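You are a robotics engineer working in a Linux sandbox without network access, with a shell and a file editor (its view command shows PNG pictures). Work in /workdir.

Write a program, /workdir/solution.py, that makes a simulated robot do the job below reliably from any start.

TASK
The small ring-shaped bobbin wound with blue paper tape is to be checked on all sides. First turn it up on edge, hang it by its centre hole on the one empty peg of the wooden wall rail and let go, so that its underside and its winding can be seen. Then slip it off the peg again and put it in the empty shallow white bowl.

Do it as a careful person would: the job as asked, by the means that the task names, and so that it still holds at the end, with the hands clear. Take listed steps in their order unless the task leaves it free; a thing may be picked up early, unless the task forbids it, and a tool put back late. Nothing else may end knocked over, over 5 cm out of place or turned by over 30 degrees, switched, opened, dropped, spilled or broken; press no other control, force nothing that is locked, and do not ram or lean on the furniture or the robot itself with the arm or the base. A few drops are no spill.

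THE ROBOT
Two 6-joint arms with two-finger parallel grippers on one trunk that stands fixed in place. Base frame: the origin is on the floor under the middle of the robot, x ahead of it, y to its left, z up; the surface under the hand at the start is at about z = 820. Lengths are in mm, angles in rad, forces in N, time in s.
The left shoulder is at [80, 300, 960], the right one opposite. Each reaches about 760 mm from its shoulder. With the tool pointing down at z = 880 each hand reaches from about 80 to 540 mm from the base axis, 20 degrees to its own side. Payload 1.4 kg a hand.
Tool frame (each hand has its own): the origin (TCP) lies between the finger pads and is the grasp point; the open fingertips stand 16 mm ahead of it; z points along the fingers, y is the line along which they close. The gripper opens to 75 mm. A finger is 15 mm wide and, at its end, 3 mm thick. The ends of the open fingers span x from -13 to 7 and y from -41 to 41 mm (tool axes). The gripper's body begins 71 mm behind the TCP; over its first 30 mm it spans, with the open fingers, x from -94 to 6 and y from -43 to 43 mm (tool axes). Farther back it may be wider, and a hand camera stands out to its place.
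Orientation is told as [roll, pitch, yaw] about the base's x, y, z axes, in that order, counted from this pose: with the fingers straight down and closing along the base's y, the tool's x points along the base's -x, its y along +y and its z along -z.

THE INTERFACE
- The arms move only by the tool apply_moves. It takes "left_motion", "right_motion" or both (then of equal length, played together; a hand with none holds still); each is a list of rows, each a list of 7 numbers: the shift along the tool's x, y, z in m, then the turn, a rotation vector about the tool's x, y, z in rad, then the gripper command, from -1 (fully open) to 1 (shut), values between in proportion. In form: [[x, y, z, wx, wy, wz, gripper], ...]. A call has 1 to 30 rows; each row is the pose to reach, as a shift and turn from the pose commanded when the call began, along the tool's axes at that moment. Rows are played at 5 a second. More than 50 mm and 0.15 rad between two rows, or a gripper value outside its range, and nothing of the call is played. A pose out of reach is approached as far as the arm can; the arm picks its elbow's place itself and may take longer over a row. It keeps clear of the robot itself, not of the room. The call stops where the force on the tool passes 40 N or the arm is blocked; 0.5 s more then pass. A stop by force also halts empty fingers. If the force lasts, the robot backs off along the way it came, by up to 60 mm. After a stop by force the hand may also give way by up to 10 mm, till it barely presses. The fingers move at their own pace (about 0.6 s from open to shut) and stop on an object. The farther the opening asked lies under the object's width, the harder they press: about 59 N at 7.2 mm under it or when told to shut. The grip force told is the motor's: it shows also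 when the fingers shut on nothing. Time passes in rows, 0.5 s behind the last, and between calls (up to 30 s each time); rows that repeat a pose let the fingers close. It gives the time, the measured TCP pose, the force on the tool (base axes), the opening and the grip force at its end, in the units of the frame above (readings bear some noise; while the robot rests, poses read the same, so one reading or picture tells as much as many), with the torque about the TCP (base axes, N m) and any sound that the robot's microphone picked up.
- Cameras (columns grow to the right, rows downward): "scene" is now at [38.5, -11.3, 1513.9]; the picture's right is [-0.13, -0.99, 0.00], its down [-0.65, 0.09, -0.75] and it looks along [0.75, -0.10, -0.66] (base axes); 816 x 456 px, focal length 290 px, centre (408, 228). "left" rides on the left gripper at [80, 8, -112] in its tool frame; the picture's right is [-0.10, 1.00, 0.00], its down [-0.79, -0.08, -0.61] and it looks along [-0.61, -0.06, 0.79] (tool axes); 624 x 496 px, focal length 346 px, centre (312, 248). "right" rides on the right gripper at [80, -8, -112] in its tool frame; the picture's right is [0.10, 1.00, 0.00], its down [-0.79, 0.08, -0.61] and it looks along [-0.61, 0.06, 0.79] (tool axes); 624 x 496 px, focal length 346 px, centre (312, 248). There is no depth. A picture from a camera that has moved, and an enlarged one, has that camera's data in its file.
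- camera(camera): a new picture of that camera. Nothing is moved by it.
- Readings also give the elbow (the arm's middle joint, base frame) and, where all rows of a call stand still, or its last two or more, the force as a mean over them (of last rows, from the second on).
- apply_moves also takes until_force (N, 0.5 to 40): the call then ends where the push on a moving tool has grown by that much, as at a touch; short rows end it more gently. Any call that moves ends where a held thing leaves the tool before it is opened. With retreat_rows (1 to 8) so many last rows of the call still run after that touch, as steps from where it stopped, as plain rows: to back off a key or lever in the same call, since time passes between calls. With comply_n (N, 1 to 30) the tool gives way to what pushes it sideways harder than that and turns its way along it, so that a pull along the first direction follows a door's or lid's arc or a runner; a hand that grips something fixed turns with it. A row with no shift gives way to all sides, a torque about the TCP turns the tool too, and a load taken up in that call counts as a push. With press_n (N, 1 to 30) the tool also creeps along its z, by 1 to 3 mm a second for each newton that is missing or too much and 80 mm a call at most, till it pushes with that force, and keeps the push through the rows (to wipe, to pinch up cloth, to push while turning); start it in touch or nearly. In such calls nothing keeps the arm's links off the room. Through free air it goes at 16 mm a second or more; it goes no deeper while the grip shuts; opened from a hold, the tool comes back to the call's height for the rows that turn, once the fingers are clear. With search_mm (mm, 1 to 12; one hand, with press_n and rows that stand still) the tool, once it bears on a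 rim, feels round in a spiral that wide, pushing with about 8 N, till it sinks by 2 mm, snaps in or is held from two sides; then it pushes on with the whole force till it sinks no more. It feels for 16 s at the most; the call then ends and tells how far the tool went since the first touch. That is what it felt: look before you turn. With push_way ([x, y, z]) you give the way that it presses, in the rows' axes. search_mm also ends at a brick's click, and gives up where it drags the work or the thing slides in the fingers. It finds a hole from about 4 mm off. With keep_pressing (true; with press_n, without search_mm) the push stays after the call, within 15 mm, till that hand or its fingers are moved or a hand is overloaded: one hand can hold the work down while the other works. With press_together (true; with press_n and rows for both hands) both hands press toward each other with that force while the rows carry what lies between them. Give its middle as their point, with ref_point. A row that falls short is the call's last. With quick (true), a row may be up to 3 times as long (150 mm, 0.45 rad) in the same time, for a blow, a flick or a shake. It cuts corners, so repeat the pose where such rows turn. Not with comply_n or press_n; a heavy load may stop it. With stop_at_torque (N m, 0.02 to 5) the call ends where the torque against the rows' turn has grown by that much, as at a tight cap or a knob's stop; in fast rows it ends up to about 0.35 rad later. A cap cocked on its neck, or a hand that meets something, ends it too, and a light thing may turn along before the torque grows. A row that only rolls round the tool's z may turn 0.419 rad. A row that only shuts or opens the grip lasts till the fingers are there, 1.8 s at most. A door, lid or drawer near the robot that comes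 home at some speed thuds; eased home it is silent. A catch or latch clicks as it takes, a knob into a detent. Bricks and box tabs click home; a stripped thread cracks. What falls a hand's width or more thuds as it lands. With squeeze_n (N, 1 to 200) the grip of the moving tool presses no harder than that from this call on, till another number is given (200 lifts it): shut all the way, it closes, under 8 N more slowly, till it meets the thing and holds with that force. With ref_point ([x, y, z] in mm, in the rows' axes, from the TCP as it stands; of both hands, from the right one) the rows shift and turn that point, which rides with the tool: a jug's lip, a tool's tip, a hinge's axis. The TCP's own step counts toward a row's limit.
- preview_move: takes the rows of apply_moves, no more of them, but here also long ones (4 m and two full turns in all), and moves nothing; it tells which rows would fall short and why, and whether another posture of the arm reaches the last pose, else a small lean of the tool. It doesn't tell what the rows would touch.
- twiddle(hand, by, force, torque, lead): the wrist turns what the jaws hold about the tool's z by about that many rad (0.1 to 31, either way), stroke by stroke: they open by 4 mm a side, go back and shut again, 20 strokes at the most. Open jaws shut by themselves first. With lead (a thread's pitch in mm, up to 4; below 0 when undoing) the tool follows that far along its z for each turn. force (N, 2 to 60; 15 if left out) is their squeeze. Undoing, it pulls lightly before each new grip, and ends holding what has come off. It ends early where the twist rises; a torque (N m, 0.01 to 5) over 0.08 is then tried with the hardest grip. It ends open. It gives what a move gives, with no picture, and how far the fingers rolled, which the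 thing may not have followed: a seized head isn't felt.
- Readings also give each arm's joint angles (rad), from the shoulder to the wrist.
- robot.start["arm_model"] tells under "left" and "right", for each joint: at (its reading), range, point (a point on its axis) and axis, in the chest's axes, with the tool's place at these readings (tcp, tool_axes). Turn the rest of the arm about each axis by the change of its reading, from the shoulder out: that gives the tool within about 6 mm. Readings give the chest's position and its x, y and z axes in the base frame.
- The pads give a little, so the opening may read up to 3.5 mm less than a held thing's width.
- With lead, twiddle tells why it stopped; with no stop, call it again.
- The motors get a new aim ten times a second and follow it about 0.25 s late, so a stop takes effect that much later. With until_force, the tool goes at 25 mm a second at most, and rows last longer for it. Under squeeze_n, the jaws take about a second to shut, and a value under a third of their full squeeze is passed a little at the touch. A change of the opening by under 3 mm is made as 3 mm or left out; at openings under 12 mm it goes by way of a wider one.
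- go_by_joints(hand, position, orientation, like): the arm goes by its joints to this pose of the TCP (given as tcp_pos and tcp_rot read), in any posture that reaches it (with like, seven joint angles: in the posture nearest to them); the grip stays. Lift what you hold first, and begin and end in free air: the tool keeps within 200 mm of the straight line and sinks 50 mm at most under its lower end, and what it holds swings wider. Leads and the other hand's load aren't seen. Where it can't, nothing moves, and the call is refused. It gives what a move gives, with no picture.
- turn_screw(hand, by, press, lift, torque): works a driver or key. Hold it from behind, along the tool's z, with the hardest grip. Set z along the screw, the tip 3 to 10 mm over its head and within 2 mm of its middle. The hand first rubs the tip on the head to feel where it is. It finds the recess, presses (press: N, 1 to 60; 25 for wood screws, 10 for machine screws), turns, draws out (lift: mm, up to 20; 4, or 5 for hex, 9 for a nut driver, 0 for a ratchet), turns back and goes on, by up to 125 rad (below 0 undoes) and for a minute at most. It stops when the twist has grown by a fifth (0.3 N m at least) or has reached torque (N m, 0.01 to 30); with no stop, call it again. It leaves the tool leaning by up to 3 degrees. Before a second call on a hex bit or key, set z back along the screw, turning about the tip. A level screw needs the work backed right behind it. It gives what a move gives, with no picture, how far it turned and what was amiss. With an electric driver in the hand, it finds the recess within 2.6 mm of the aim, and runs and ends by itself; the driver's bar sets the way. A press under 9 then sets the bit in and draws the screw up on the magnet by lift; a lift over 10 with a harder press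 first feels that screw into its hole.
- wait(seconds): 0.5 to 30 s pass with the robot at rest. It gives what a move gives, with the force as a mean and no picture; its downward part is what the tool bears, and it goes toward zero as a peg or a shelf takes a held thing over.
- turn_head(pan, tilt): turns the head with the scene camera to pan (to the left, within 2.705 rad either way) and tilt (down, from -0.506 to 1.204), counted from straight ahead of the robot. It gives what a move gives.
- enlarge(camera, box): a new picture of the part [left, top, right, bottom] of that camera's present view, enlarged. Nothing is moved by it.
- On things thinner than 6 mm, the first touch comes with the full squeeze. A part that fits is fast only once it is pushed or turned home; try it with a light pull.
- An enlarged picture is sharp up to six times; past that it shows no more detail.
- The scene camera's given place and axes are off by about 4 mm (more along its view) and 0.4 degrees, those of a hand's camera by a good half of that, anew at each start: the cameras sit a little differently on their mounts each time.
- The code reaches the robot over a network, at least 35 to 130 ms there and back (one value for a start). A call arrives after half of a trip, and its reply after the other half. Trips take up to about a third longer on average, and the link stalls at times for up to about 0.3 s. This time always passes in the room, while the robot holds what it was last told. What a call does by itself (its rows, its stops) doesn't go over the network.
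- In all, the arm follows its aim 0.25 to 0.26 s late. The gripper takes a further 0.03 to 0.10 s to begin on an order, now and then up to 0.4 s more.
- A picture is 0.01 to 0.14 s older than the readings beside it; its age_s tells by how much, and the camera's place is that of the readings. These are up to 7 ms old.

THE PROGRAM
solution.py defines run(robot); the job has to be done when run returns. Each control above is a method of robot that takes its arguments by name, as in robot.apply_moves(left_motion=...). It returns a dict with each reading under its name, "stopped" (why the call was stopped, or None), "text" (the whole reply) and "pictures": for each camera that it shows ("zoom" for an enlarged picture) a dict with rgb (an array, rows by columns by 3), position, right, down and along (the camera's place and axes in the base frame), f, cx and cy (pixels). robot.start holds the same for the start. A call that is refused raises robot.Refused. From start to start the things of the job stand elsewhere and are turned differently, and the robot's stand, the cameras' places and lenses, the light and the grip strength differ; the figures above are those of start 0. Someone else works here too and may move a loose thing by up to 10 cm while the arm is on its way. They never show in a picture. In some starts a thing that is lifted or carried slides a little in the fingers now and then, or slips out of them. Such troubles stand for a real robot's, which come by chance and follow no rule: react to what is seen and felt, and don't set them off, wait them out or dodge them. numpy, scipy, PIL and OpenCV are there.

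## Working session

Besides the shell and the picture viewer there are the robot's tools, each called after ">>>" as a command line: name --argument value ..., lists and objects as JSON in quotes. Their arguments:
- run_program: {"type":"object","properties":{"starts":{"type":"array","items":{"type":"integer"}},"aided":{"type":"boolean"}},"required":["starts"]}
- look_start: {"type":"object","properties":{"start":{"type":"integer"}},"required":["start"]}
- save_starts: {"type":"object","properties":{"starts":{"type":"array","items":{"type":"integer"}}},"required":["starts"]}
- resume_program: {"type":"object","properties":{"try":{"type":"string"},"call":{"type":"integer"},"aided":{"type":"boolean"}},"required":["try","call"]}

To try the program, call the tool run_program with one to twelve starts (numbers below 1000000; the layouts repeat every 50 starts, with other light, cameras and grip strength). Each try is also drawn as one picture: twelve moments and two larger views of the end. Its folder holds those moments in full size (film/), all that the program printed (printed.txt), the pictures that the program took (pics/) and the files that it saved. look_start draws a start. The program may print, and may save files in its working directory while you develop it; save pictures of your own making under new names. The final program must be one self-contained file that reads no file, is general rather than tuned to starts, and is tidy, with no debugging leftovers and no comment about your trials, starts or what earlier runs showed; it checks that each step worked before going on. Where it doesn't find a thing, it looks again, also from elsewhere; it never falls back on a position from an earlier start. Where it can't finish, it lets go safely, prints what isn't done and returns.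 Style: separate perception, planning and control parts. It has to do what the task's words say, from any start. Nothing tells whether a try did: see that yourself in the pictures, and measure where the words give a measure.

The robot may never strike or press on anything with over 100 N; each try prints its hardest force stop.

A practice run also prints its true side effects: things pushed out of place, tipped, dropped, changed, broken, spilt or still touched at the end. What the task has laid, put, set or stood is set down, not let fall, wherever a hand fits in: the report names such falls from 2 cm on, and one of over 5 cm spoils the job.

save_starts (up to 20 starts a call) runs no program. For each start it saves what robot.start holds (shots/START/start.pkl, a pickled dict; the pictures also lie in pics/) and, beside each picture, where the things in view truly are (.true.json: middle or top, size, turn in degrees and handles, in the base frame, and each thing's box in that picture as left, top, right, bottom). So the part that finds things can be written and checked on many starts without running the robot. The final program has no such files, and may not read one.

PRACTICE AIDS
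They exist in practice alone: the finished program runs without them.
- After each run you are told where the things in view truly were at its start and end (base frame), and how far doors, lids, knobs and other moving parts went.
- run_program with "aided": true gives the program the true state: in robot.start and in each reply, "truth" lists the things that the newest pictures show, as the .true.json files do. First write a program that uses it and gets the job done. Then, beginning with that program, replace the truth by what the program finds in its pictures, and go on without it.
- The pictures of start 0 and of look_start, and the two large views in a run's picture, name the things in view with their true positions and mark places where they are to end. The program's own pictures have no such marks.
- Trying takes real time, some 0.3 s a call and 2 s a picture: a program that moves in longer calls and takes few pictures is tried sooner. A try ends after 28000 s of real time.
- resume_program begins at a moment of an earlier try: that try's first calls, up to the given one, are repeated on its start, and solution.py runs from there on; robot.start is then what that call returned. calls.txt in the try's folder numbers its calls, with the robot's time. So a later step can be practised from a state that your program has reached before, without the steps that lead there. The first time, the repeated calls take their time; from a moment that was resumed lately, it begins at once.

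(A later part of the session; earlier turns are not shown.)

```bash
cd /workdir && sed -n 1,520p solution.py
```

```text
"""Hang the blue tape bobbin on the rail's empty peg, let go, then put it in the white bowl.

The left hand does the work. The head camera finds the things; the hand camera then measures
each of them against the fingers, because the arm's readings are some millimetres and degrees
off. Lengths are in mm and angles in rad, in the robot's base frame unless said otherwise.
"""
from copy import copy
from dataclasses import dataclass
from functools import cached_property
from itertools import cycle

import cv2
import numpy as np
from scipy.ndimage import map_coordinates
from scipy.spatial.transform import Rotation

# ======================================================================================
# Geometry
# ======================================================================================

X, Y, Z = np.eye(3)
DEG = np.pi / 180
TOOL_DOWN = np.diag([-1.0, 1.0, -1.0])

TOP_HEIGHT = 820.0

BOBBIN_RADIUS = 22.5
BOBBIN_HALF_WIDTH = 7.5
CORE_RADIUS = 17.2
HOLE_RADIUS = 15.0

BOARD_HALF_LENGTH = 220.0
BOARD_HALF_HEIGHT = 24.8
BOARD_THICKNESS = 12.5
PEG_PLACES = (-165.0, -55.0, 55.0, 165.0)
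PEG_RADIUS = 3.9
PEG_BEND = np.array([-70.0, 0.0, 0.0])
PEG_TIP = np.array([-82.0, 0.0, 8.0])
HANG_DEPTH = -45.0             # where along the peg the bobbin is left, from the board
HANG_DROP = HOLE_RADIUS - PEG_RADIUS

BOWL_RADIUS = 59.8
BOWL_CHAMFER = 2.0
BOWL_HEIGHT = 43.0
BOWL_DEPTH = 36.0

FULL_OPENING = 75.0
# A finger's outline as the hand camera sees it, in tool axes; y counts outward from its pad.
FINGER_EDGE = np.array([[-24.2, 0.0, -8.0], [-5.4, 0.0, 15.3], [6.0, 0.0, 15.3],
                        [6.0, 2.7, 15.3], [6.0, 7.0, -8.0]])
FINGER_BASE = np.array([[7.0, 0.0, -56.0], [7.0, 25.0, -56.0], [-94.0, 0.0, -56.0],
                        [-94.0, 25.0, -56.0]])


def unit(vector):
    return vector / np.maximum(np.linalg.norm(vector, axis=-1, keepdims=True), 1e-9)


def level_distance(a, b):
    return np.linalg.norm((a - b)[:2])


def turn(vector):
    """Rotation matrix of a rotation vector."""
    return Rotation.from_rotvec(vector).as_matrix()


def turn_vector(matrix):
    return Rotation.from_matrix(matrix).as_rotvec()


def turn_between(a, b):
    """The smallest rotation that takes direction a to direction b."""
    axis = np.cross(a, b)
    return turn(unit(axis) * np.arctan2(np.linalg.norm(axis), a @ b))


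@dataclass(frozen=True)
class Pose:
    """A place p and an orientation R, whose columns are the body's axes."""
    p: np.ndarray
    R: np.ndarray

    def __matmul__(self, other):
        return Pose(self.apply(other.p), self.R @ other.R)

    def apply(self, points):
        return np.asarray(points) @ self.R.T + self.p

    def inverse(self):
        return Pose(-self.R.T @ self.p, self.R.T)

    def shifted(self, shift):
        return Pose(self.p + shift, self.R)

    def turned(self, rotation, pivot):
        return Pose(pivot + rotation @ (self.p - pivot), rotation @ self.R)

    def towards(self, other, share):
        rotation = turn(share * turn_vector(other.R @ self.R.T))
        return Pose(self.p + share * (other.p - self.p), rotation @ self.R)

    def gap(self, other):
        """Distance and angle to another pose."""
        return np.linalg.norm(other.p - self.p), np.linalg.norm(turn_vector(other.R @ self.R.T))


def upright(place, yaw=0.0):
    return Pose(np.array(place, float), turn(yaw * Z))


def slant_of(held):
    """The tool's pitch at which a bobbin that is held so, in the tool's frame, would be level."""
    axis = held.R[:, 2] * np.sign(held.R[2, 2])
    return np.arctan2(axis[0], axis[2])


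def overlap(held):
    """How far the fingertips reach over the winding of a bobbin that is held so."""
    onward = turn(slant_of(held) * Y) @ Z
    return np.max((FINGER_EDGE - held.p) @ onward) + BOBBIN_HALF_WIDTH


# ======================================================================================
# Perception: pictures, and fitting a known outline to the edges in them
# ======================================================================================

# Cues: what sets the inside of an outline off from its outside.
BLUE, BLUE_OR_BLACK, WOOD, DARK, ANY = range(5)
DIRECTIONS = 16                # edges are sorted into so many directions


def direction_bin(angle):
    return np.rint(angle * DIRECTIONS / (2 * np.pi)).astype(int) % DIRECTIONS


class View:
    """A picture with its camera."""

    def __init__(self, picture):
        self.rgb = np.asarray(picture["rgb"], np.float32)[..., :3]
        axes = np.array([picture["right"], picture["down"], picture["along"]], float).T
        self.camera = Pose(np.array(picture["position"], float), turn(turn_vector(axes)))
        self.f = float(picture["f"])
        self.centre = np.array([picture["cx"], picture["cy"]], float) - 0.5
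        self.size = np.array(self.rgb.shape[1::-1])

    def in_frame(self, frame):
        """The same view, with its camera's place told in another frame."""
        other = copy(self)
        other.camera = frame.inverse() @ self.camera
        return other

    def project(self, points):
        local = (np.asarray(points) - self.camera.p) @ self.camera.R
        return self.centre + self.f * local[..., :2] / np.maximum(local[..., 2:], 1.0)

    def ray(self, pixels):
        plane = (np.asarray(pixels, float) - self.centre) / self.f
        return unit(np.concatenate([plane, np.ones_like(plane[..., :1])], -1) @ self.camera.R.T)

    def at_height(self, pixels, height):
        ray = self.ray(pixels)
        return self.camera.p + ray * (height - self.camera.p[2]) / np.minimum(ray[..., 2:], -1e-3)

    def shows(self, pixels, margin=2):
        return np.all((pixels >= margin) & (pixels <= self.size - 1 - margin), axis=-1)

    def lookup(self, image, pixels):
        """Values of an image of this view's size at the nearest pixels."""
        index = np.clip(np.rint(pixels).astype(int), 0, self.size - 1)
        return image[index[..., 1], index[..., 0]]

    def hull(self, points, grow=0):
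        """Mask of the convex hull of some points in space."""
        mask = np.zeros(self.rgb.shape[:2], np.uint8)
        corners = cv2.convexHull(np.clip(self.project(points), -4000, 4000).astype(np.float32))
        cv2.fillConvexPoly(mask, np.rint(corners * 8).astype(np.int32), 1, shift=3)
        if grow:
            mask = cv2.dilate(mask, np.ones((2 * grow + 1,) * 2, np.uint8))
        return mask.astype(bool)

    @cached_property
    def smooth(self):
        return cv2.GaussianBlur(self.rgb, (0, 0), 0.8) + 8.0

    @cached_property
    def balanced(self):
        """The picture with the colour cast of its bright, pale parts taken out."""
        pixels = self.smooth[::4, ::4].reshape(-1, 3)
        spread = np.ptp(np.log(pixels), axis=1)
        level = pixels.mean(axis=1)
        pale = (spread <= max(0.3, np.percentile(spread, 20))) & (level >= np.percentile(level, 30))
        sample = pixels[pale] if pale.sum() > 50 else pixels
        return self.smooth / np.median(sample / sample[:, 1:2], axis=0)

    @cached_property
    def coolness(self):
        """Log ratio of blue to red: zero on white and grey, below it on wood."""
        return np.log(self.balanced[..., 2] / self.balanced[..., 0])

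    @cached_property
    def greenness(self):
        red, green, blue = np.moveaxis(np.log(self.balanced), -1, 0)
        return green - (red + blue) / 2

    @cached_property
    def cues(self):
        """For each cue, images whose slope across an edge is about 1 where the edge is plain."""
        level = self.balanced.mean(axis=2)
        nearby = cv2.GaussianBlur(level, (0, 0), 12)
        blue = np.maximum(self.balanced[..., 2] - self.balanced[..., 0], 0) / nearby
        return {BLUE: [blue / 0.03],
                BLUE_OR_BLACK: [blue / 0.03, -level / nearby / 0.2],
                WOOD: [np.minimum(self.coolness, 0) / -0.05],
                DARK: [-level / nearby / 0.05],
                ANY: [np.log(level) / 0.022, self.coolness / 0.022]}

    def edge_strength(self, cue, pixels, normals, steps):
        """How plain an edge of this cue is at each step (a pixel apart) along each normal."""
        steps = np.r_[steps[0] - 1, steps, steps[-1] + 1]
        along = normals[:, ::-1] * [1, -1]
        grid = (pixels[:, None, None] + steps[None, :, None, None] * normals[:, None, None]
                + np.array([-1.5, 0, 1.5])[None, None, :, None] * along[:, None, None])
        slopes = []
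        for image in self.cues[cue]:
            profile = map_coordinates(image, [grid[..., 1], grid[..., 0]], order=1, mode="nearest")
            profile = profile.mean(axis=2)
            slopes.append((profile[:, :-2] - profile[:, 2:]) / 2)
        return np.linalg.norm(slopes, axis=0) if cue == ANY else np.max(slopes, axis=0).clip(0)

    def edge_maps(self, cue, slack):
        """For each direction of the normal, how plain an edge lies within slack of each pixel."""
        slopes = [np.gradient(image) for image in self.cues[cue]]
        maps = []
        for angle in np.arange(DIRECTIONS, dtype=np.float32) * 2 * np.pi / DIRECTIONS:
            across = np.array([-np.cos(angle) * du - np.sin(angle) * dv for dv, du in slopes])
            along = np.array([np.sin(angle) * du - np.cos(angle) * dv for dv, du in slopes])
            if cue == ANY:
                across, along = np.linalg.norm([across, along], axis=1, keepdims=True)
            strength = np.max(across - 1.5 * np.abs(along), axis=0).clip(0, 1).astype(np.float32)
            strength = cv2.dilate(strength, np.ones((2 * slack - 1,) * 2))
            maps.append(cv2.GaussianBlur(strength, (0, 0), 0.6 * slack))
        return np.array(maps)


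@dataclass(frozen=True)
class Outline:
    """Points on a thing's visible edges, each with its tangent, an outward direction and a cue."""
    points: np.ndarray
    tangents: np.ndarray
    outward: np.ndarray
    cue: np.ndarray

    @staticmethod
    def join(parts):
        return Outline(*(np.concatenate([getattr(part, name) for part in parts])
                         for name in ("points", "tangents", "outward", "cue")))

    def only(self, keep):
        return Outline(self.points[keep], self.tangents[keep], self.outward[keep], self.cue[keep])


def straight_edge(start, end, outward, cue, count):
    start, end = np.asarray(start, float), np.asarray(end, float)
    share = (np.arange(count)[:, None] + 0.5) / count
    return Outline(start + share * (end - start), np.tile(unit(end - start), (count, 1)),
                   np.tile(outward, (count, 1)), np.full(count, cue))


def round_edge(radius, height, cue, count, facing=1.0):
    angle = np.arange(count) * 2 * np.pi / count
    radial = np.c_[np.cos(angle), np.sin(angle), np.zeros(count)]
    return Outline(radius * radial + height * Z, np.cross(Z, radial), facing * radial,
                   np.full(count, cue))


def rod_edges(start, end, radius, eye, cue, count):
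    """The two lines along which the eye's rays graze a cylinder."""
    axis = unit(end - start)
    offset = eye - start - ((eye - start) @ axis) * axis
    lean = min(radius / max(np.linalg.norm(offset), 1e-6), 1.0)
    normals = [lean * unit(offset) + side * np.sqrt(1 - lean ** 2) * np.cross(axis, unit(offset))
               for side in (-1, 1)]
    return [straight_edge(start + radius * n, end + radius * n, n, cue, count) for n in normals]


def trace(view, shape, pose, hidden=None, clip=True):
    """The shape's outline in a view: points in space, their pixels, outward normals and cues."""
    outline = shape(pose.inverse().apply(view.camera.p))
    points = pose.apply(outline.points)
    pixels = view.project(points)
    tangents = view.project(points + 0.1 * outline.tangents @ pose.R.T) - pixels
    outward = view.project(points + 0.1 * outline.outward @ pose.R.T) - pixels
    normals = unit(tangents[:, ::-1] * [1, -1])
    normals *= np.where(np.sum(normals * outward, axis=1, keepdims=True) < 0, -1, 1)
    keep = view.shows(pixels) if clip else np.ones(len(pixels), bool)
    if hidden is not None:
        keep &= ~view.lookup(hidden, pixels)
    return points[keep], pixels[keep], normals[keep], outline.cue[keep]


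def nearest_edges(view, pixels, normals, cues, reach):
    """Offset along its normal to the best edge within reach of each pixel, and its strength."""
    steps = np.arange(-reach - 1, reach + 2.0)
    offsets, strengths = np.zeros(len(pixels)), np.zeros(len(pixels))
    for cue in np.unique(cues):
        mine = cues == cue
        strength = view.edge_strength(cue, pixels[mine], normals[mine], steps)
        before, here, after = strength[:, :-2], strength[:, 1:-1], strength[:, 2:]
        merit = np.sqrt(here) * np.exp(-0.5 * (steps[1:-1] / (reach + 1)) ** 2)
        merit *= (here >= before) & (here >= after)
        best = np.arange(len(merit)), merit.argmax(axis=1)
        bend = np.maximum(2 * here[best] - before[best] - after[best], 1e-6)
        peak = np.clip(0.5 * (after[best] - before[best]) / bend, -0.5, 0.5)
        offsets[mine] = steps[1:-1][best[1]] + peak
        strengths[mine] = np.minimum(here[best], 1.0) * (merit[best] > 0)
    return offsets, strengths


@dataclass(frozen=True)
class Belief:
    """An expected pose, and how far it may be off: shifts along, and turns about, the base's axes
    through a pivot. A step is six such numbers."""
    pose: Pose
    shift: object
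    tilt: object
    pivot: np.ndarray = None

    @property
    def spread(self):
        return np.r_[np.broadcast_to(self.shift, 3), np.broadcast_to(self.tilt, 3)].astype(float)

    @property
    def centre(self):
        return self.pose.p if self.pivot is None else self.pivot

    def after(self, step):
        return self.pose.turned(turn(step[3:]), self.centre).shifted(step[:3])


@dataclass(frozen=True)
class Fit:
    """A fitted pose, the share of its outline that lies on edges, and how many points were seen."""
    pose: Pose
    support: float
    count: int


def refine(view, shape, belief, step=None, hidden=None, reaches=(7, 5, 3, 2, 2)):
    """Draw the shape's outline onto the nearest edges, by robust least squares."""
    step = np.zeros(6) if step is None else np.array(step, float)
    stiffness = np.diag(belief.spread ** -2.0)
    for reach in reaches:
        points, pixels, normals, cues = trace(view, shape, belief.after(step), hidden)
        if len(points) < 12:
            return Fit(belief.after(step), 0.0, len(points))
        offsets, strengths = nearest_edges(view, pixels, normals, cues, reach)
        pull = np.stack([np.sum((view.project(points + 0.01 * axis) - pixels) * normals, 1) / 0.01
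                         for axis in (X, Y, Z)], axis=1)
        jacobian = np.c_[pull, np.cross(points - belief.centre - step[:3], pull)]
        change = np.zeros(6)
        for scale in (reach, 0.5 * reach, 0.35 * reach):
            weights = strengths / (1 + ((offsets - jacobian @ change) / scale) ** 2) ** 2
            weighted = jacobian.T * weights * min(1.0, 120 / len(points))
            change = np.linalg.solve(weighted @ jacobian + stiffness,
                                     weighted @ offsets - stiffness @ step)
        step += change
    pose = belief.after(step)
    _, pixels, normals, cues = trace(view, shape, pose, hidden)
    if len(pixels) < 12:
        return Fit(pose, 0.0, len(pixels))
    offsets, strengths = nearest_edges(view, pixels, normals, cues, 2)
    return Fit(pose, float(np.mean(strengths * np.exp(-0.5 * (offsets / 1.5) ** 2))), len(pixels))


def search(view, shape, belief, hidden=None, slack=4, finalists=8):
    """Try many steps from the belief on the view's edges, and refine the most promising ones."""
    points, _, normals, cues = trace(view, shape, belief.pose, clip=False)
    kinds, layer = np.unique(cues, return_inverse=True)
    layer = layer * DIRECTIONS + direction_bin(np.arctan2(normals[:, 1], normals[:, 0]))
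    coarse, fine = (np.concatenate([view.edge_maps(cue, within) for cue in kinds])
                    for within in (slack, slack // 2))

    def merit(steps, maps):
        moved = (points - belief.centre) @ turn(steps[:, 3:]).transpose(0, 2, 1)
        pixels = view.project(moved + belief.centre + steps[:, None, :3])
        seen = view.shows(pixels)
        if hidden is not None:
            seen &= ~view.lookup(hidden, pixels)
        index = np.clip(np.rint(pixels).astype(int), 0, view.size - 1)
        return np.sum((maps[layer, index[..., 1], index[..., 0]] - 0.3) * seen, axis=1)

    random = np.random.default_rng(0)
    steps = 1.2 * belief.spread * random.standard_normal((10, 500, 6))
    merits = np.concatenate([merit(batch, coarse) for batch in steps])
    steps = steps.reshape(-1, 6)
    for keep, jitter, maps in ((160, 0.25, coarse), (100, 0.15, coarse), (70, 0.12, fine),
                               (40, 0.08, fine), (25, 0.05, fine)):
        steps = steps[np.argsort(-merits)[:keep]]
        tries = [steps, *(steps + jitter * belief.spread * random.standard_normal((24, keep, 6)))]
        table = np.array([merit(batch, maps) for batch in tries])
        steps, merits = np.array(tries)[table.argmax(axis=0), np.arange(keep)], table.max(axis=0)
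    best = steps[np.argsort(-merits)[:finalists]]
    fits = [refine(view, shape, belief, step, hidden) for step in best]
    return max(fits, key=lambda fit: (fit.support - 0.3) * fit.count)


# ======================================================================================
# Perception: the shapes of the things, each as seen from an eye in its own frame
# ======================================================================================

def bobbin_shape(eye):
    """Outline of the blue winding. The origin is the bobbin's middle and z its axis."""
    parts = []
    for side in (-1, 1):
        face_seen = side * eye[2] > BOBBIN_HALF_WIDTH
        cue = BLUE_OR_BLACK if face_seen else BLUE     # seen at a low angle, a face can look black
        rim = round_edge(BOBBIN_RADIUS, side * BOBBIN_HALF_WIDTH, cue, 64)
        wall_seen = rim.outward @ eye > BOBBIN_RADIUS
        outward = rim.outward if face_seen else np.tile(side * Z, (len(wall_seen), 1))
        parts.append(Outline(rim.points, rim.tangents, outward, rim.cue).only(wall_seen != face_seen))
        if side * eye[2] > 0.3 * np.linalg.norm(eye):
            parts.append(round_edge(CORE_RADIUS, side * BOBBIN_HALF_WIDTH, BLUE, 40, facing=-1.0))
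    if np.linalg.norm(eye[:2]) > 0.3 * np.linalg.norm(eye):
        half = BOBBIN_HALF_WIDTH * Z
        parts += rod_edges(-half, half, BOBBIN_RADIUS, eye, BLUE, 6)
    return Outline.join(parts)


def bobbin_solid(pose):
    rims = [round_edge(BOBBIN_RADIUS, side * BOBBIN_HALF_WIDTH, BLUE, 32).points for side in (-1, 1)]
    return pose.apply(np.vstack(rims))


def rail_shape(eye):
    """Outline of the board and its pegs. The origin is the middle of the board's front, x points
    into the wall and z up."""
    parts = []
    for side in (-1, 1):
        for across, half, along, reach, count in ((Z, BOARD_HALF_HEIGHT, Y, BOARD_HALF_LENGTH, 70),
                                                  (Y, BOARD_HALF_LENGTH, Z, BOARD_HALF_HEIGHT, 14)):
            flank_seen = side * eye @ across > half
            middle = side * half * across + (BOARD_THICKNESS if flank_seen else 1.0) * X
            parts.append(straight_edge(middle - (reach - 3) * along, middle + (reach - 3) * along,
                                       X if flank_seen else side * across, WOOD, count))
    onward = unit(PEG_TIP - PEG_BEND)
    for place in PEG_PLACES:
        base = place * Y
        parts += rod_edges(base, base + PEG_BEND, PEG_RADIUS, eye, ANY, 14)
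        parts += rod_edges(base + PEG_BEND, base + PEG_TIP, PEG_RADIUS, eye, ANY, 7)
        cap = round_edge(PEG_RADIUS, 0.0, ANY, 16)
        frame = Pose(base + PEG_TIP, turn_between(Z, onward))
        local_eye = frame.inverse().apply(eye)
        cap = cap.only((cap.outward @ local_eye < 0) | (local_eye[2] > 0))
        parts.append(Outline(frame.apply(cap.points), cap.tangents @ frame.R.T,
                             cap.outward @ frame.R.T, cap.cue))
    return Outline.join(parts)


def bowl_shape(eye):
    """Outline of the bowl's rim. The origin is the middle of the rim and z points up."""
    return Outline.join([round_edge(BOWL_RADIUS, -BOWL_CHAMFER, ANY, 90),
                         round_edge(BOWL_RADIUS - BOWL_CHAMFER, 0.0, ANY, 90)])


def finger_points(points, side, opening):
    return (points + opening / 2 * Y) * [1, side, 1]


def fingers_shape(opening):
    """Outline of both fingertips at this opening, in the tool's frame."""
    parts = []
    for side in (-1, 1):
        corners = finger_points(FINGER_EDGE, side, opening)
        for start, end, outward, count in zip(corners, corners[1:], (-side * Y, -side * Y, Z, side * Y),
                                              (14, 8, 4, 16)):
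            parts.append(straight_edge(start, end, outward, DARK, count))
    return lambda eye: Outline.join(parts)


def hand_mask(view, tool, opening):
    """The part of the hand camera's view that the gripper fills."""
    solid = np.vstack([FINGER_EDGE, FINGER_BASE])
    body = [[x, y, z] for x in (-94, 7) for y in (-70, 70) for z in (-56, -100)]
    mask = view.hull(tool.apply(body), 3)
    for side in (-1, 1):
        mask |= view.hull(tool.apply(finger_points(solid, side, opening)), 2)
    return mask


# ======================================================================================
# Perception: finding the things in a picture
# ======================================================================================

def blobs(mask, least):
    """Pixel lists of the mask's connected parts."""
    count, labels, stats, _ = cv2.connectedComponentsWithStats(mask.astype(np.uint8))
    return [np.argwhere(labels == label)[:, ::-1].astype(np.float32)
            for label in range(1, count) if stats[label, cv2.CC_STAT_AREA] >= least]


def blue_spots(view, height):
    """Places, at this height, of blue patches of about the bobbin's size, ring-like ones first."""
    spots = []
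    for threshold in (0.3, 0.22, 0.4, 0.15):
        mask = (view.coolness > threshold) & (np.abs(view.greenness) < 0.15)
        for pixels in blobs(mask, 20):
            middle, radius = cv2.minEnclosingCircle(pixels)
            place = view.at_height(middle, height)
            size = radius * (view.camera.inverse().apply(place)[2] / view.f) / BOBBIN_RADIUS
            if not 0.55 < size < 1.6 or np.linalg.norm(place[:2]) > 1100:
                continue
            ring = upright(place)
            merit = refine(view, bobbin_shape, Belief(ring, (8, 8, 1), 0.01), reaches=(3, 2)).support
            spots.append((merit - abs(np.log(size / 1.1)), place))
    distinct = []
    for _, place in sorted(spots, key=lambda spot: -spot[0]):
        if all(np.linalg.norm(place - other) > 30 for other in distinct):
            distinct.append(place)
```

```bash
cd /workdir && sed -n 520,980p solution.py
```

```text
            distinct.append(place)
    return distinct


def is_bobbin(view, fit, hidden=None):
    """Whether a fitted outline lies on edges, with blue inside it and none in its hole."""
    if fit.support < 0.55 or fit.count < 30:
        return False
    seen = np.ones(view.rgb.shape[:2], bool) if hidden is None else ~hidden
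    eye = unit(fit.pose.inverse().apply(view.camera.p))
    mouth = round_edge(CORE_RADIUS, np.sign(eye[2]) * BOBBIN_HALF_WIDTH, BLUE, 32).points
    hole = view.hull(fit.pose.apply(mouth)) & seen
    winding = view.hull(bobbin_solid(fit.pose)) & seen & ~hole
    if winding.sum() < 50:
        return False
    blue = np.median(view.coolness[winding])
    hollow = abs(eye[2]) < 0.3 or hole.sum() < 20 or np.median(view.coolness[hole]) < blue - 0.2
    return bool(blue > 0.18 and hollow)


def fit_loose_bobbin(view, place):
    """The bobbin near a place, whether it lies flat, leans or stands on edge, or None.

    Its size in the picture tells how far off it is."""
    leaning = [turn(yaw * Z) @ turn(tilt * X) for tilt in (0.6, np.pi / 2, np.pi - 0.6)
               for yaw in np.arange(4) * np.pi / 4]
    fits = []
    for axes, doubt in [(np.eye(3), 0.04)] + [(axes, 0.2) for axes in leaning]:
        rough = search(view, bobbin_shape, Belief(Pose(place, axes), 12, doubt), finalists=3)
        fit = refine(view, bobbin_shape, Belief(rough.pose, 60, 0.2), reaches=(6, 5, 4, 3, 2, 2))
        if is_bobbin(view, fit):
            fits.append(fit)
            if fit.support > 0.8:
                break
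    return max(fits, key=lambda fit: fit.support).pose if fits else None


def fit_held_bobbin(view, tool, held, hidden):
    """The bobbin's pose in the tool's frame. Between the pads it can slide, and turn about y."""
    view = view.in_frame(tool)
    expected = Pose(held.p * [1, 0, 1], turn(slant_of(held) * Y))
    fits = []
    for doubt in (1, 3):
        belief = Belief(expected, (3 * doubt, 0.7, 3 * doubt), (0.02, 0.08 * doubt, 0.02))
        fit = search(view, bobbin_shape, belief, hidden, finalists=3)
        if is_bobbin(view, fit, hidden):
            fits.append(fit)
            if fit.support > 0.8:
                break
    if not fits:
        raise Setback("the held bobbin was not seen")
    return max(fits, key=lambda fit: fit.support).pose


def settle(view, bobbin):
    """Put a bobbin that seems to lie flat level, and on the top if it is about that high."""
    if abs(bobbin.R[2, 2]) < np.cos(10 * DEG):
        return bobbin
    height = TOP_HEIGHT + BOBBIN_HALF_WIDTH
    if abs(bobbin.p[2] - height) > 35:
        return upright(bobbin.p)
    return upright(view.at_height(view.project(bobbin.p), height))


def rail_guesses(view):
    """Rough poses of the rail, from long wooden patches that lie wholly in the picture."""
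    guesses = []
    for pixels in blobs((view.coolness < -0.3) & (view.greenness > 0.02), 300):
        box = cv2.boxPoints(cv2.minAreaRect(pixels))
        if np.linalg.norm(box[0] - box[1]) > np.linalg.norm(box[1] - box[2]):
            box = np.roll(box, 1, axis=0)
        ends = np.array(sorted([box[:2].mean(axis=0), box[2:].mean(axis=0)], key=lambda end: end[0]))
        slim = np.linalg.norm(ends[1] - ends[0]) > 3.5 * np.linalg.norm(box[0] - box[1])
        if not slim or not view.shows(pixels).all():
            continue
        lengthwise = unit(ends[1] - ends[0])
        reach = (pixels - ends[0]) @ lengthwise / np.linalg.norm(ends[1] - ends[0])
        for end, near in zip(ends, (reach < 0.05, reach > 0.95)):
            off = pixels[near].mean(axis=0) - end
            end += off - (off @ lengthwise) * lengthwise
        rays = view.ray(ends)
        if rays[:, 2].max() > -0.05:
            continue
        left, right = rays / -rays[:, 2:]
        drop = (2 * BOARD_HALF_LENGTH + 10) / np.linalg.norm(left - right)
        along = left - right
        guesses.append(upright(view.camera.p + drop * (left + right) / 2,
                               np.arctan2(-along[0], along[1])))
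    return [guess for guess in guesses if guess.p[2] > TOP_HEIGHT]


def fit_rail_on_wall(view, guess, slack):
    """The level rail near a guess, or None."""
    fit = search(view, rail_shape, Belief(guess, 12, (0.004, 0.004, 0.05)), slack=slack, finalists=3)
    fit = refine(view, rail_shape, Belief(fit.pose, 30, (0.004, 0.004, 0.05)), reaches=(3, 2, 2))
    return fit.pose if fit.support > 0.45 else None


def empty_peg(view, rail):
    """Where along the rail the one peg is that has no coloured roll under it, or None."""
    board = [[x, y * BOARD_HALF_LENGTH, z * BOARD_HALF_HEIGHT]
             for x in (0, BOARD_THICKNESS) for y in (-1, 1) for z in (-1, 1)]
    wall = ~view.hull(rail.apply(board), 3)
    shares = []
    for place in PEG_PLACES:
        room = [[x, place + y, z] for x in (-55, -15) for y in (-18, 18) for z in (-34, 5)]
        region = view.hull(rail.apply(room)) & wall
        if region.sum() < 20:
            return None
        colour = np.hypot(view.coolness[region], 2 * view.greenness[region])
        shares.append(np.mean(colour > 0.2))
    first, second = np.argsort(shares)[:2]
    return PEG_PLACES[first] if shares[first] < 0.5 * shares[second] else None


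def bowl_spots(view, count=4):
    """Places where a pale round rim of the bowl's size shows, the plainest first."""
    scale, half = 2.0, 300
    row, column = np.mgrid[-half:half, -half:half] * scale
    ground = np.dstack([500 - row, -column, np.full(row.shape, TOP_HEIGHT + BOWL_HEIGHT)])
    pixels = view.project(ground).astype(np.float32)
    above = View(dict(rgb=cv2.remap(view.rgb, pixels, None, cv2.INTER_CUBIC, borderMode=cv2.BORDER_REPLICATE)
                      .clip(0, 255), position=1000 * Z, right=-Y, down=-X, along=-Z, f=1, cx=0, cy=0))
    maps = above.edge_maps(ANY, 1)
    votes = np.zeros(row.shape)
    for angle in np.arange(64) * 2 * np.pi / 64:
        shift = np.rint(np.array([np.sin(angle), np.cos(angle)]) * (BOWL_RADIUS - 1) / scale)
        votes += np.roll(maps[direction_bin(angle)], -shift.astype(int), (0, 1))
    level = above.balanced.mean(axis=2)
    pale = (np.abs(above.coolness) < 0.25) & (np.abs(above.greenness) < 0.08)
    pale &= (level > 0.3 * np.percentile(level, 90)) & view.shows(pixels)
    votes *= cv2.blur(pale.astype(np.float32), (41, 41)) > 0.75
    spots = []
    for _ in range(count):
        index = np.unravel_index(votes.argmax(), votes.shape)
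        if votes[index] <= 0:
            break
        spots.append(ground[index])
        votes[np.linalg.norm(ground - ground[index], axis=2) < 40] = 0
    return spots


def fit_bowl_on_top(view, place):
    """The level rim of the bowl near a place, or None."""
    fit = search(view, bowl_shape, Belief(upright(place), (6, 6, 3), 0.004), slack=2, finalists=3)
    return fit.pose if fit.support > 0.55 and fit.count > 120 else None


def lies_in(bobbin, bowl):
    offset = bobbin.p - bowl.p
    return np.linalg.norm(offset[:2]) < BOWL_RADIUS - BOBBIN_RADIUS and -BOWL_HEIGHT - 10 < offset[2] < 10


# ======================================================================================
# Perception: what is known of the room, and the looks that keep it up to date
# ======================================================================================

class Setback(Exception):
    """A step did not work out; the job goes on from what is then seen."""


class Lookout:
    """Finds the things with the head camera, and places them against the hand with the hand's.

    A doubt tells how far a thing may be from where it is expected: 1 after a short move."""

    def __init__(self, head, arm):
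        self.head, self.arm = head, arm
        self.rail = None
        self.peg_place = None      # where along the rail the empty peg is
        self.bowl = None
        self.held = None           # the bobbin's pose in the tool's frame

    @property
    def peg(self):
        return self.rail @ upright(self.peg_place * Y)

    @property
    def held_at_peg(self):
        """Where the held bobbin's middle is in the peg's frame."""
        return self.peg.inverse().apply(self.arm.pose.apply(self.held.p))

    def find_rail(self):
        for view in self.head.sweep(0.55):
            for guess in rail_guesses(view):
                rough = fit_rail_on_wall(view, guess, slack=2)
                if rough is None:
                    continue
                close = self.head.close_up(rough.p, 1.25 * BOARD_HALF_LENGTH)
                rail = fit_rail_on_wall(close, rough, slack=4)
                place = empty_peg(close, rail) if rail else None
                if place is not None:
                    self.rail, self.peg_place = rail, place
                    return
        raise Setback("the rail's empty peg was not seen")

    def find_bowl(self):
        for view in self.head.sweep(0.9):
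            for spot in bowl_spots(view):
                bowl = fit_bowl_on_top(self.head.close_up(spot, 230), spot)
                if bowl:
                    self.bowl = bowl
                    return
        raise Setback("the bowl was not seen")

    def find_bobbin(self):
        for view in self.head.sweep(0.9):
            for spot in blue_spots(view, TOP_HEIGHT + BOBBIN_HALF_WIDTH)[:4]:
                bobbin = fit_loose_bobbin(self.head.close_up(spot, 100), spot)
                if bobbin:
                    return settle(view, bobbin)
        raise Setback("the bobbin was not seen")

    def see_lying(self, expected, doubt=1.0):
        """The lying bobbin. Its known axis tells how the hand truly stands."""
        view, hidden = self.arm.look()
        pivot = self.arm.pose.p

        def beliefs():
            yield Belief(expected, 6 * doubt, 0.025 * doubt, pivot)
            for spot in blue_spots(view, expected.p[2])[:3]:
                yield Belief(Pose(spot, expected.R), 10, 0.05, pivot)

        for belief in beliefs():
            fit = search(view, bobbin_shape, belief, hidden, finalists=3)
            if is_bobbin(view, fit, hidden):
                return self.arm.straighten(fit.pose, turn_between(fit.pose.R[:, 2], expected.R[:, 2]))
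        raise Setback("the bobbin is not under the hand")

    def see_held(self, in_plain_view=True):
        """Measure how the bobbin sits in the fingers. Gives the view, and what hand and bobbin hide."""
        if not self.arm.gripping:
            raise Setback("the bobbin is not in the fingers")
        view, hidden = self.arm.look()
        tool = self.arm.pose
        if in_plain_view:
            self.held = fit_held_bobbin(view, tool, self.held, hidden)
        return view, hidden | view.hull(bobbin_solid(tool @ self.held), 4)

    def see_rail(self, view, hidden, doubt):
        """Place the rail against the hand. Its known axes tell how the hand truly stands."""
        belief = Belief(self.rail, 4 * doubt, 0.02 * doubt, self.arm.pose.p)
        fit = search(view, rail_shape, belief, hidden)
        if fit.support < 0.55 or fit.count < 50:
            raise Setback("the hand camera did not see the rail")
        self.rail = self.arm.straighten(fit.pose, self.rail.R @ fit.pose.R.T)
        view.camera = self.arm.camera

    def see_held_at_peg(self, doubt=1.0):
        self.see_rail(*self.see_held(), doubt)
        return self.held_at_peg

    def see_hanging(self, doubt=1.0):
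        """The bobbin if it hangs on the peg, or None."""
        view, hidden = self.arm.look()
        blue = cv2.dilate((view.coolness > 0.25).astype(np.uint8), np.ones((7, 7))).astype(bool)
        self.see_rail(view, hidden | blue, doubt)
        expected = self.peg @ Pose(np.array([HANG_DEPTH, 0.0, -HANG_DROP]), turn_between(Z, X))
        fit = search(view, bobbin_shape, Belief(expected, (14, 4, 4), 0.12), hidden, finalists=4)
        place = self.peg.inverse().apply(fit.pose.p)
        threaded = place[0] > PEG_TIP[0] and np.hypot(*place[1:]) < HANG_DROP + 5
        return fit.pose if threaded and is_bobbin(view, fit, hidden) else None

    def see_bowl(self, view, hidden, doubt=1.0):
        """Place the bowl against the hand. Its level rim tells how the hand truly stands."""
        belief = Belief(self.bowl, 5 * doubt, 0.025 * doubt, self.arm.pose.p)
        fit = search(view, bowl_shape, belief, hidden)
        if fit.support < 0.55 or fit.count < 40:
            raise Setback("the bowl is not under the hand")
        self.bowl = self.arm.straighten(fit.pose, turn_between(fit.pose.R[:, 2], Z))
# ======================================================================================
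# Planning
# ======================================================================================

GRASP_OPENING = 64.0
BOWL_OPENING = 54.0
LYING_OVERLAP = 14.5           # how far the fingertips reach down a lying bobbin's winding
HANGING_OVERLAP = 17.0         # on the peg nothing is behind it, so they reach past it
LEAST_OVERLAP = 8.0            # a hold that has slid to less is taken anew
PAD_MIDDLE = np.array([-2.0, 0.0, 9.5])
EASY_PITCH = 22 * DEG          # the wedge-shaped fingers stand upright at this pitch
STEEPEST_PITCH = 49 * DEG      # beyond it the hand camera comes near the top
SPARES = (18, 12, 6)           # how much of the arm's span is left unused, if it can be
JOINT_MARGIN = 0.09


class Kinematics:
    """The left arm's joints, from the model that the robot tells."""

    def __init__(self, start):
        model = start["arm_model"]["left"]
        chest_axes = np.array(start["chest axes"], float).T
        chest = Pose(np.array(start["chest position"], float), chest_axes)
        self.real = np.linalg.norm(model["axis"], axis=1) > 0.5
        self.home = np.array(model["at"])[self.real]
        self.limits = np.array(model["range"])[self.real].T
        self.points = chest.apply(np.array(model["point"])[self.real])
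        self.axes = unit(np.array(model["axis"])[self.real] @ chest.R.T)
        tool_axes = turn(turn_vector(np.array(model["tool_axes"]).T))
        self.tool = chest @ Pose(np.array(model["tcp"], float), tool_axes)
        self.span = np.linalg.norm(np.diff(self.points[1:4], axis=0), axis=1).sum()

    def forward(self, joints):
        """The tool's pose, and a point on and the direction of each joint's axis."""
        link, points, axes = Pose(np.zeros(3), np.eye(3)), [], []
        for point, axis, angle in zip(self.points, self.axes, joints - self.home):
            points.append(link.apply(point))
            axes.append(link.R @ axis)
            link = link.turned(turn(angle * axes[-1]), points[-1])
        return link @ self.tool, np.array(points), np.array(axes)

    def solve(self, pose, joints):
        """The joint angles, from these on, that come nearest to a pose."""
        for _ in range(40):
            tool, points, axes = self.forward(joints)
            error = np.r_[pose.p - tool.p, 250 * turn_vector(pose.R @ tool.R.T)]
            if np.linalg.norm(error) < 0.05:
                break
            jacobian = np.c_[np.cross(axes, tool.p - points), 250 * axes].T
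            change = np.linalg.solve(jacobian.T @ jacobian + 100 * np.eye(6), jacobian.T @ error)
            change *= min(1.0, 0.4 / max(np.abs(change).max(), 1e-9))
            joints = np.clip(joints + change, *self.limits)
        return joints

    def reaches(self, pose, spare):
        """Whether the arm gets to a pose, off its joints' ends and with so much span to spare."""
        joints = self.solve(pose, self.home)
        tool, points, _ = self.forward(joints)
        distance, angle = tool.gap(pose)
        stretch = np.linalg.norm(points[3] - points[1])
        return (distance < 1 and angle < 0.01 and stretch < self.span - spare
                and np.abs(joints - self.limits).min() > JOINT_MARGIN)

    def bearing(self, place):
        """The direction in which a place lies from the shoulder."""
        return np.arctan2(*(place - self.points[0])[1::-1])


def attitude(yaw, pitch):
    """Tool axes with the fingers closing level, pitched forward from straight down."""
    return turn(yaw * Z) @ turn(-pitch * Y) @ TOOL_DOWN


def pitch_of(axes):
    """The pitch of tool axes whose fingers close level."""
    return np.arctan2(-axes[2, 0], -axes[2, 2])


def pinch(bobbin, axes, depth):
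    """The tool pose, with these axes, that holds the bobbin across its winding with this overlap."""
    held = Pose(PAD_MIDDLE, axes.T @ bobbin.R)
    held = held.shifted((overlap(held) - depth) * turn(slant_of(held) * Y) @ Z)
    return carrying(held, bobbin.p, axes)


def carrying(held, place, axes):
    """The tool pose, with these axes, that brings the held bobbin's middle to a place."""
    return Pose(place - axes @ held.p, axes)


def standing_on(held, place, axes):
    """The tool pose with the held bobbin over a place, and it or a fingertip at its height."""
    lowest = np.min((np.vstack([bobbin_solid(held), FINGER_EDGE]) - held.p) @ axes[2])
    return carrying(held, place - lowest * Z, axes)


def gripper_points(opening):
    """Points on the outside of the fingers and the hand camera, in the tool's frame."""
    tip = np.array([[6, 3, 16], [0, 3, 16], [-6, 3, 16]])
    base = np.array([[7, 25, -56], [-35, 25, -56], [-80, 15, -56]])
    finger = np.linspace(tip, base, 9).reshape(-1, 3)
    corners = [[x, y, z] for x in (-1, 1) for y in (-1, 1) for z in (-1, 1)]
    camera = np.array([80, 8, -112]) + 16 * np.array(corners)
    return np.vstack([finger_points(finger, 1, opening), finger_points(finger, -1, opening), camera])


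def bowl_clearance(tool, bowl):
    """How far the open gripper stays from the bowl's wall."""
    points = tool.apply(gripper_points(GRASP_OPENING)) - bowl.p
    radius = BOWL_RADIUS + 0.4 * np.minimum(points[:, 2], 0)
    return np.min(np.maximum(np.abs(np.linalg.norm(points[:, :2], axis=1) - radius), points[:, 2]))


def plan_pick(arm, bobbin, bowl):
    """The tool pose for taking the lying bobbin: in reach, clear of the bowl, and easy."""
    bearing, normal = arm.kinematics.bearing(bobbin.p), bobbin.R[:, 2]
    options = []
    for swing in np.arange(-60, 61, 10) * DEG:
        for pitch in np.arange(1 * DEG, STEEPEST_PITCH, 3 * DEG):
            axes = attitude(bearing + swing, pitch)
            askew = axes[:, 1] @ normal
            axes = turn_between(axes[:, 1], unit(axes[:, 1] - askew * normal)) @ axes
            grasp = pinch(bobbin, axes, LYING_OVERLAP)
            slant = slant_of(grasp.inverse() @ bobbin)
            cost = (0.3 * abs(swing) + abs(pitch - EASY_PITCH) + abs(slant - EASY_PITCH)
                    + 4 * abs(askew) + 0.08 * max(0.0, 14 - bowl_clearance(grasp, bowl)))
            if abs(slant) < 55 * DEG:
                options.append((cost, grasp))
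    options.sort(key=lambda option: option[0])
    for spare in SPARES:
        for _, grasp in options:
            if arm.reaches(grasp, spare) and arm.reaches(grasp.shifted(30 * Z), spare):
                return grasp
    raise Setback("the bobbin lies out of reach")


def nearest_attitude(arm, yaw, wish, low, high, places):
    """The tool axes, with the pitch nearest to the wish, that the arm has at all of the places."""
    pitches = sorted(np.r_[np.clip(wish, low, high), np.arange(low, high, 2 * DEG)],
                     key=lambda pitch: abs(pitch - wish))
    for spare in SPARES:
        for pitch in pitches:
            if all(arm.reaches(Pose(place, attitude(yaw, pitch)), spare) for place in places):
                return attitude(yaw, pitch)
    raise Setback("the place is out of reach")


def plan_at_peg(arm, peg, slant, places):
    """Tool axes for these places in the peg's frame, with the bobbin as upright as reach allows."""
    yaw = np.arctan2(peg.R[1, 0], peg.R[0, 0])
    return nearest_attitude(arm, yaw, np.pi / 2 + slant, 60 * DEG, 125 * DEG, peg.apply(places))


def plan_at_bowl(arm, bowl, slant):
    """Tool axes for working in the bowl, with the bobbin as level as reach allows."""
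    yaw = arm.kinematics.bearing(bowl.p)
    places = upright(bowl.p, yaw).apply([[-5, 0, -20], [-8, 0, 25]])
    return nearest_attitude(arm, yaw, slant, 5 * DEG, STEEPEST_PITCH, places)


def plan_hover(arm, pose):
    """This pose or, if it is out of easy reach, the nearest one that is drawn in or leans out."""
    bearing = arm.kinematics.bearing(pose.p)
    outward = np.array([np.cos(bearing), np.sin(bearing), 0.0])
    drawn_in = [pose.shifted(-back * outward) for back in np.arange(0, 200, 8)]
    leaning = [pose.turned(turn(lean * np.cross(outward, Z)), pose.p)
               for lean in np.arange(5, 45, 5) * DEG]
    for option in drawn_in + leaning:
        if arm.reaches(option, SPARES[0]):
            return option
    raise Setback("there is no way to get over the place")


# ======================================================================================
# Control
# ======================================================================================

TRAVEL_STEP = 20.0             # mm a row, on average
FINE_STEP = 6.0
SQUEEZE = 30.0                 # N
JOINT_LAG = np.array([3.6, 12.4, 8.6, 7.0, 3.8, 3.8]) * 1e-3   # what friction holds a joint back by


class Arm:
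    """The left arm with its gripper and hand camera.

    Poses given to and told by it have the orientation that the hand truly has, as far as the hand
    camera has shown: skew turns the tool's read axes into the true ones.
    """

    def __init__(self, robot):
```

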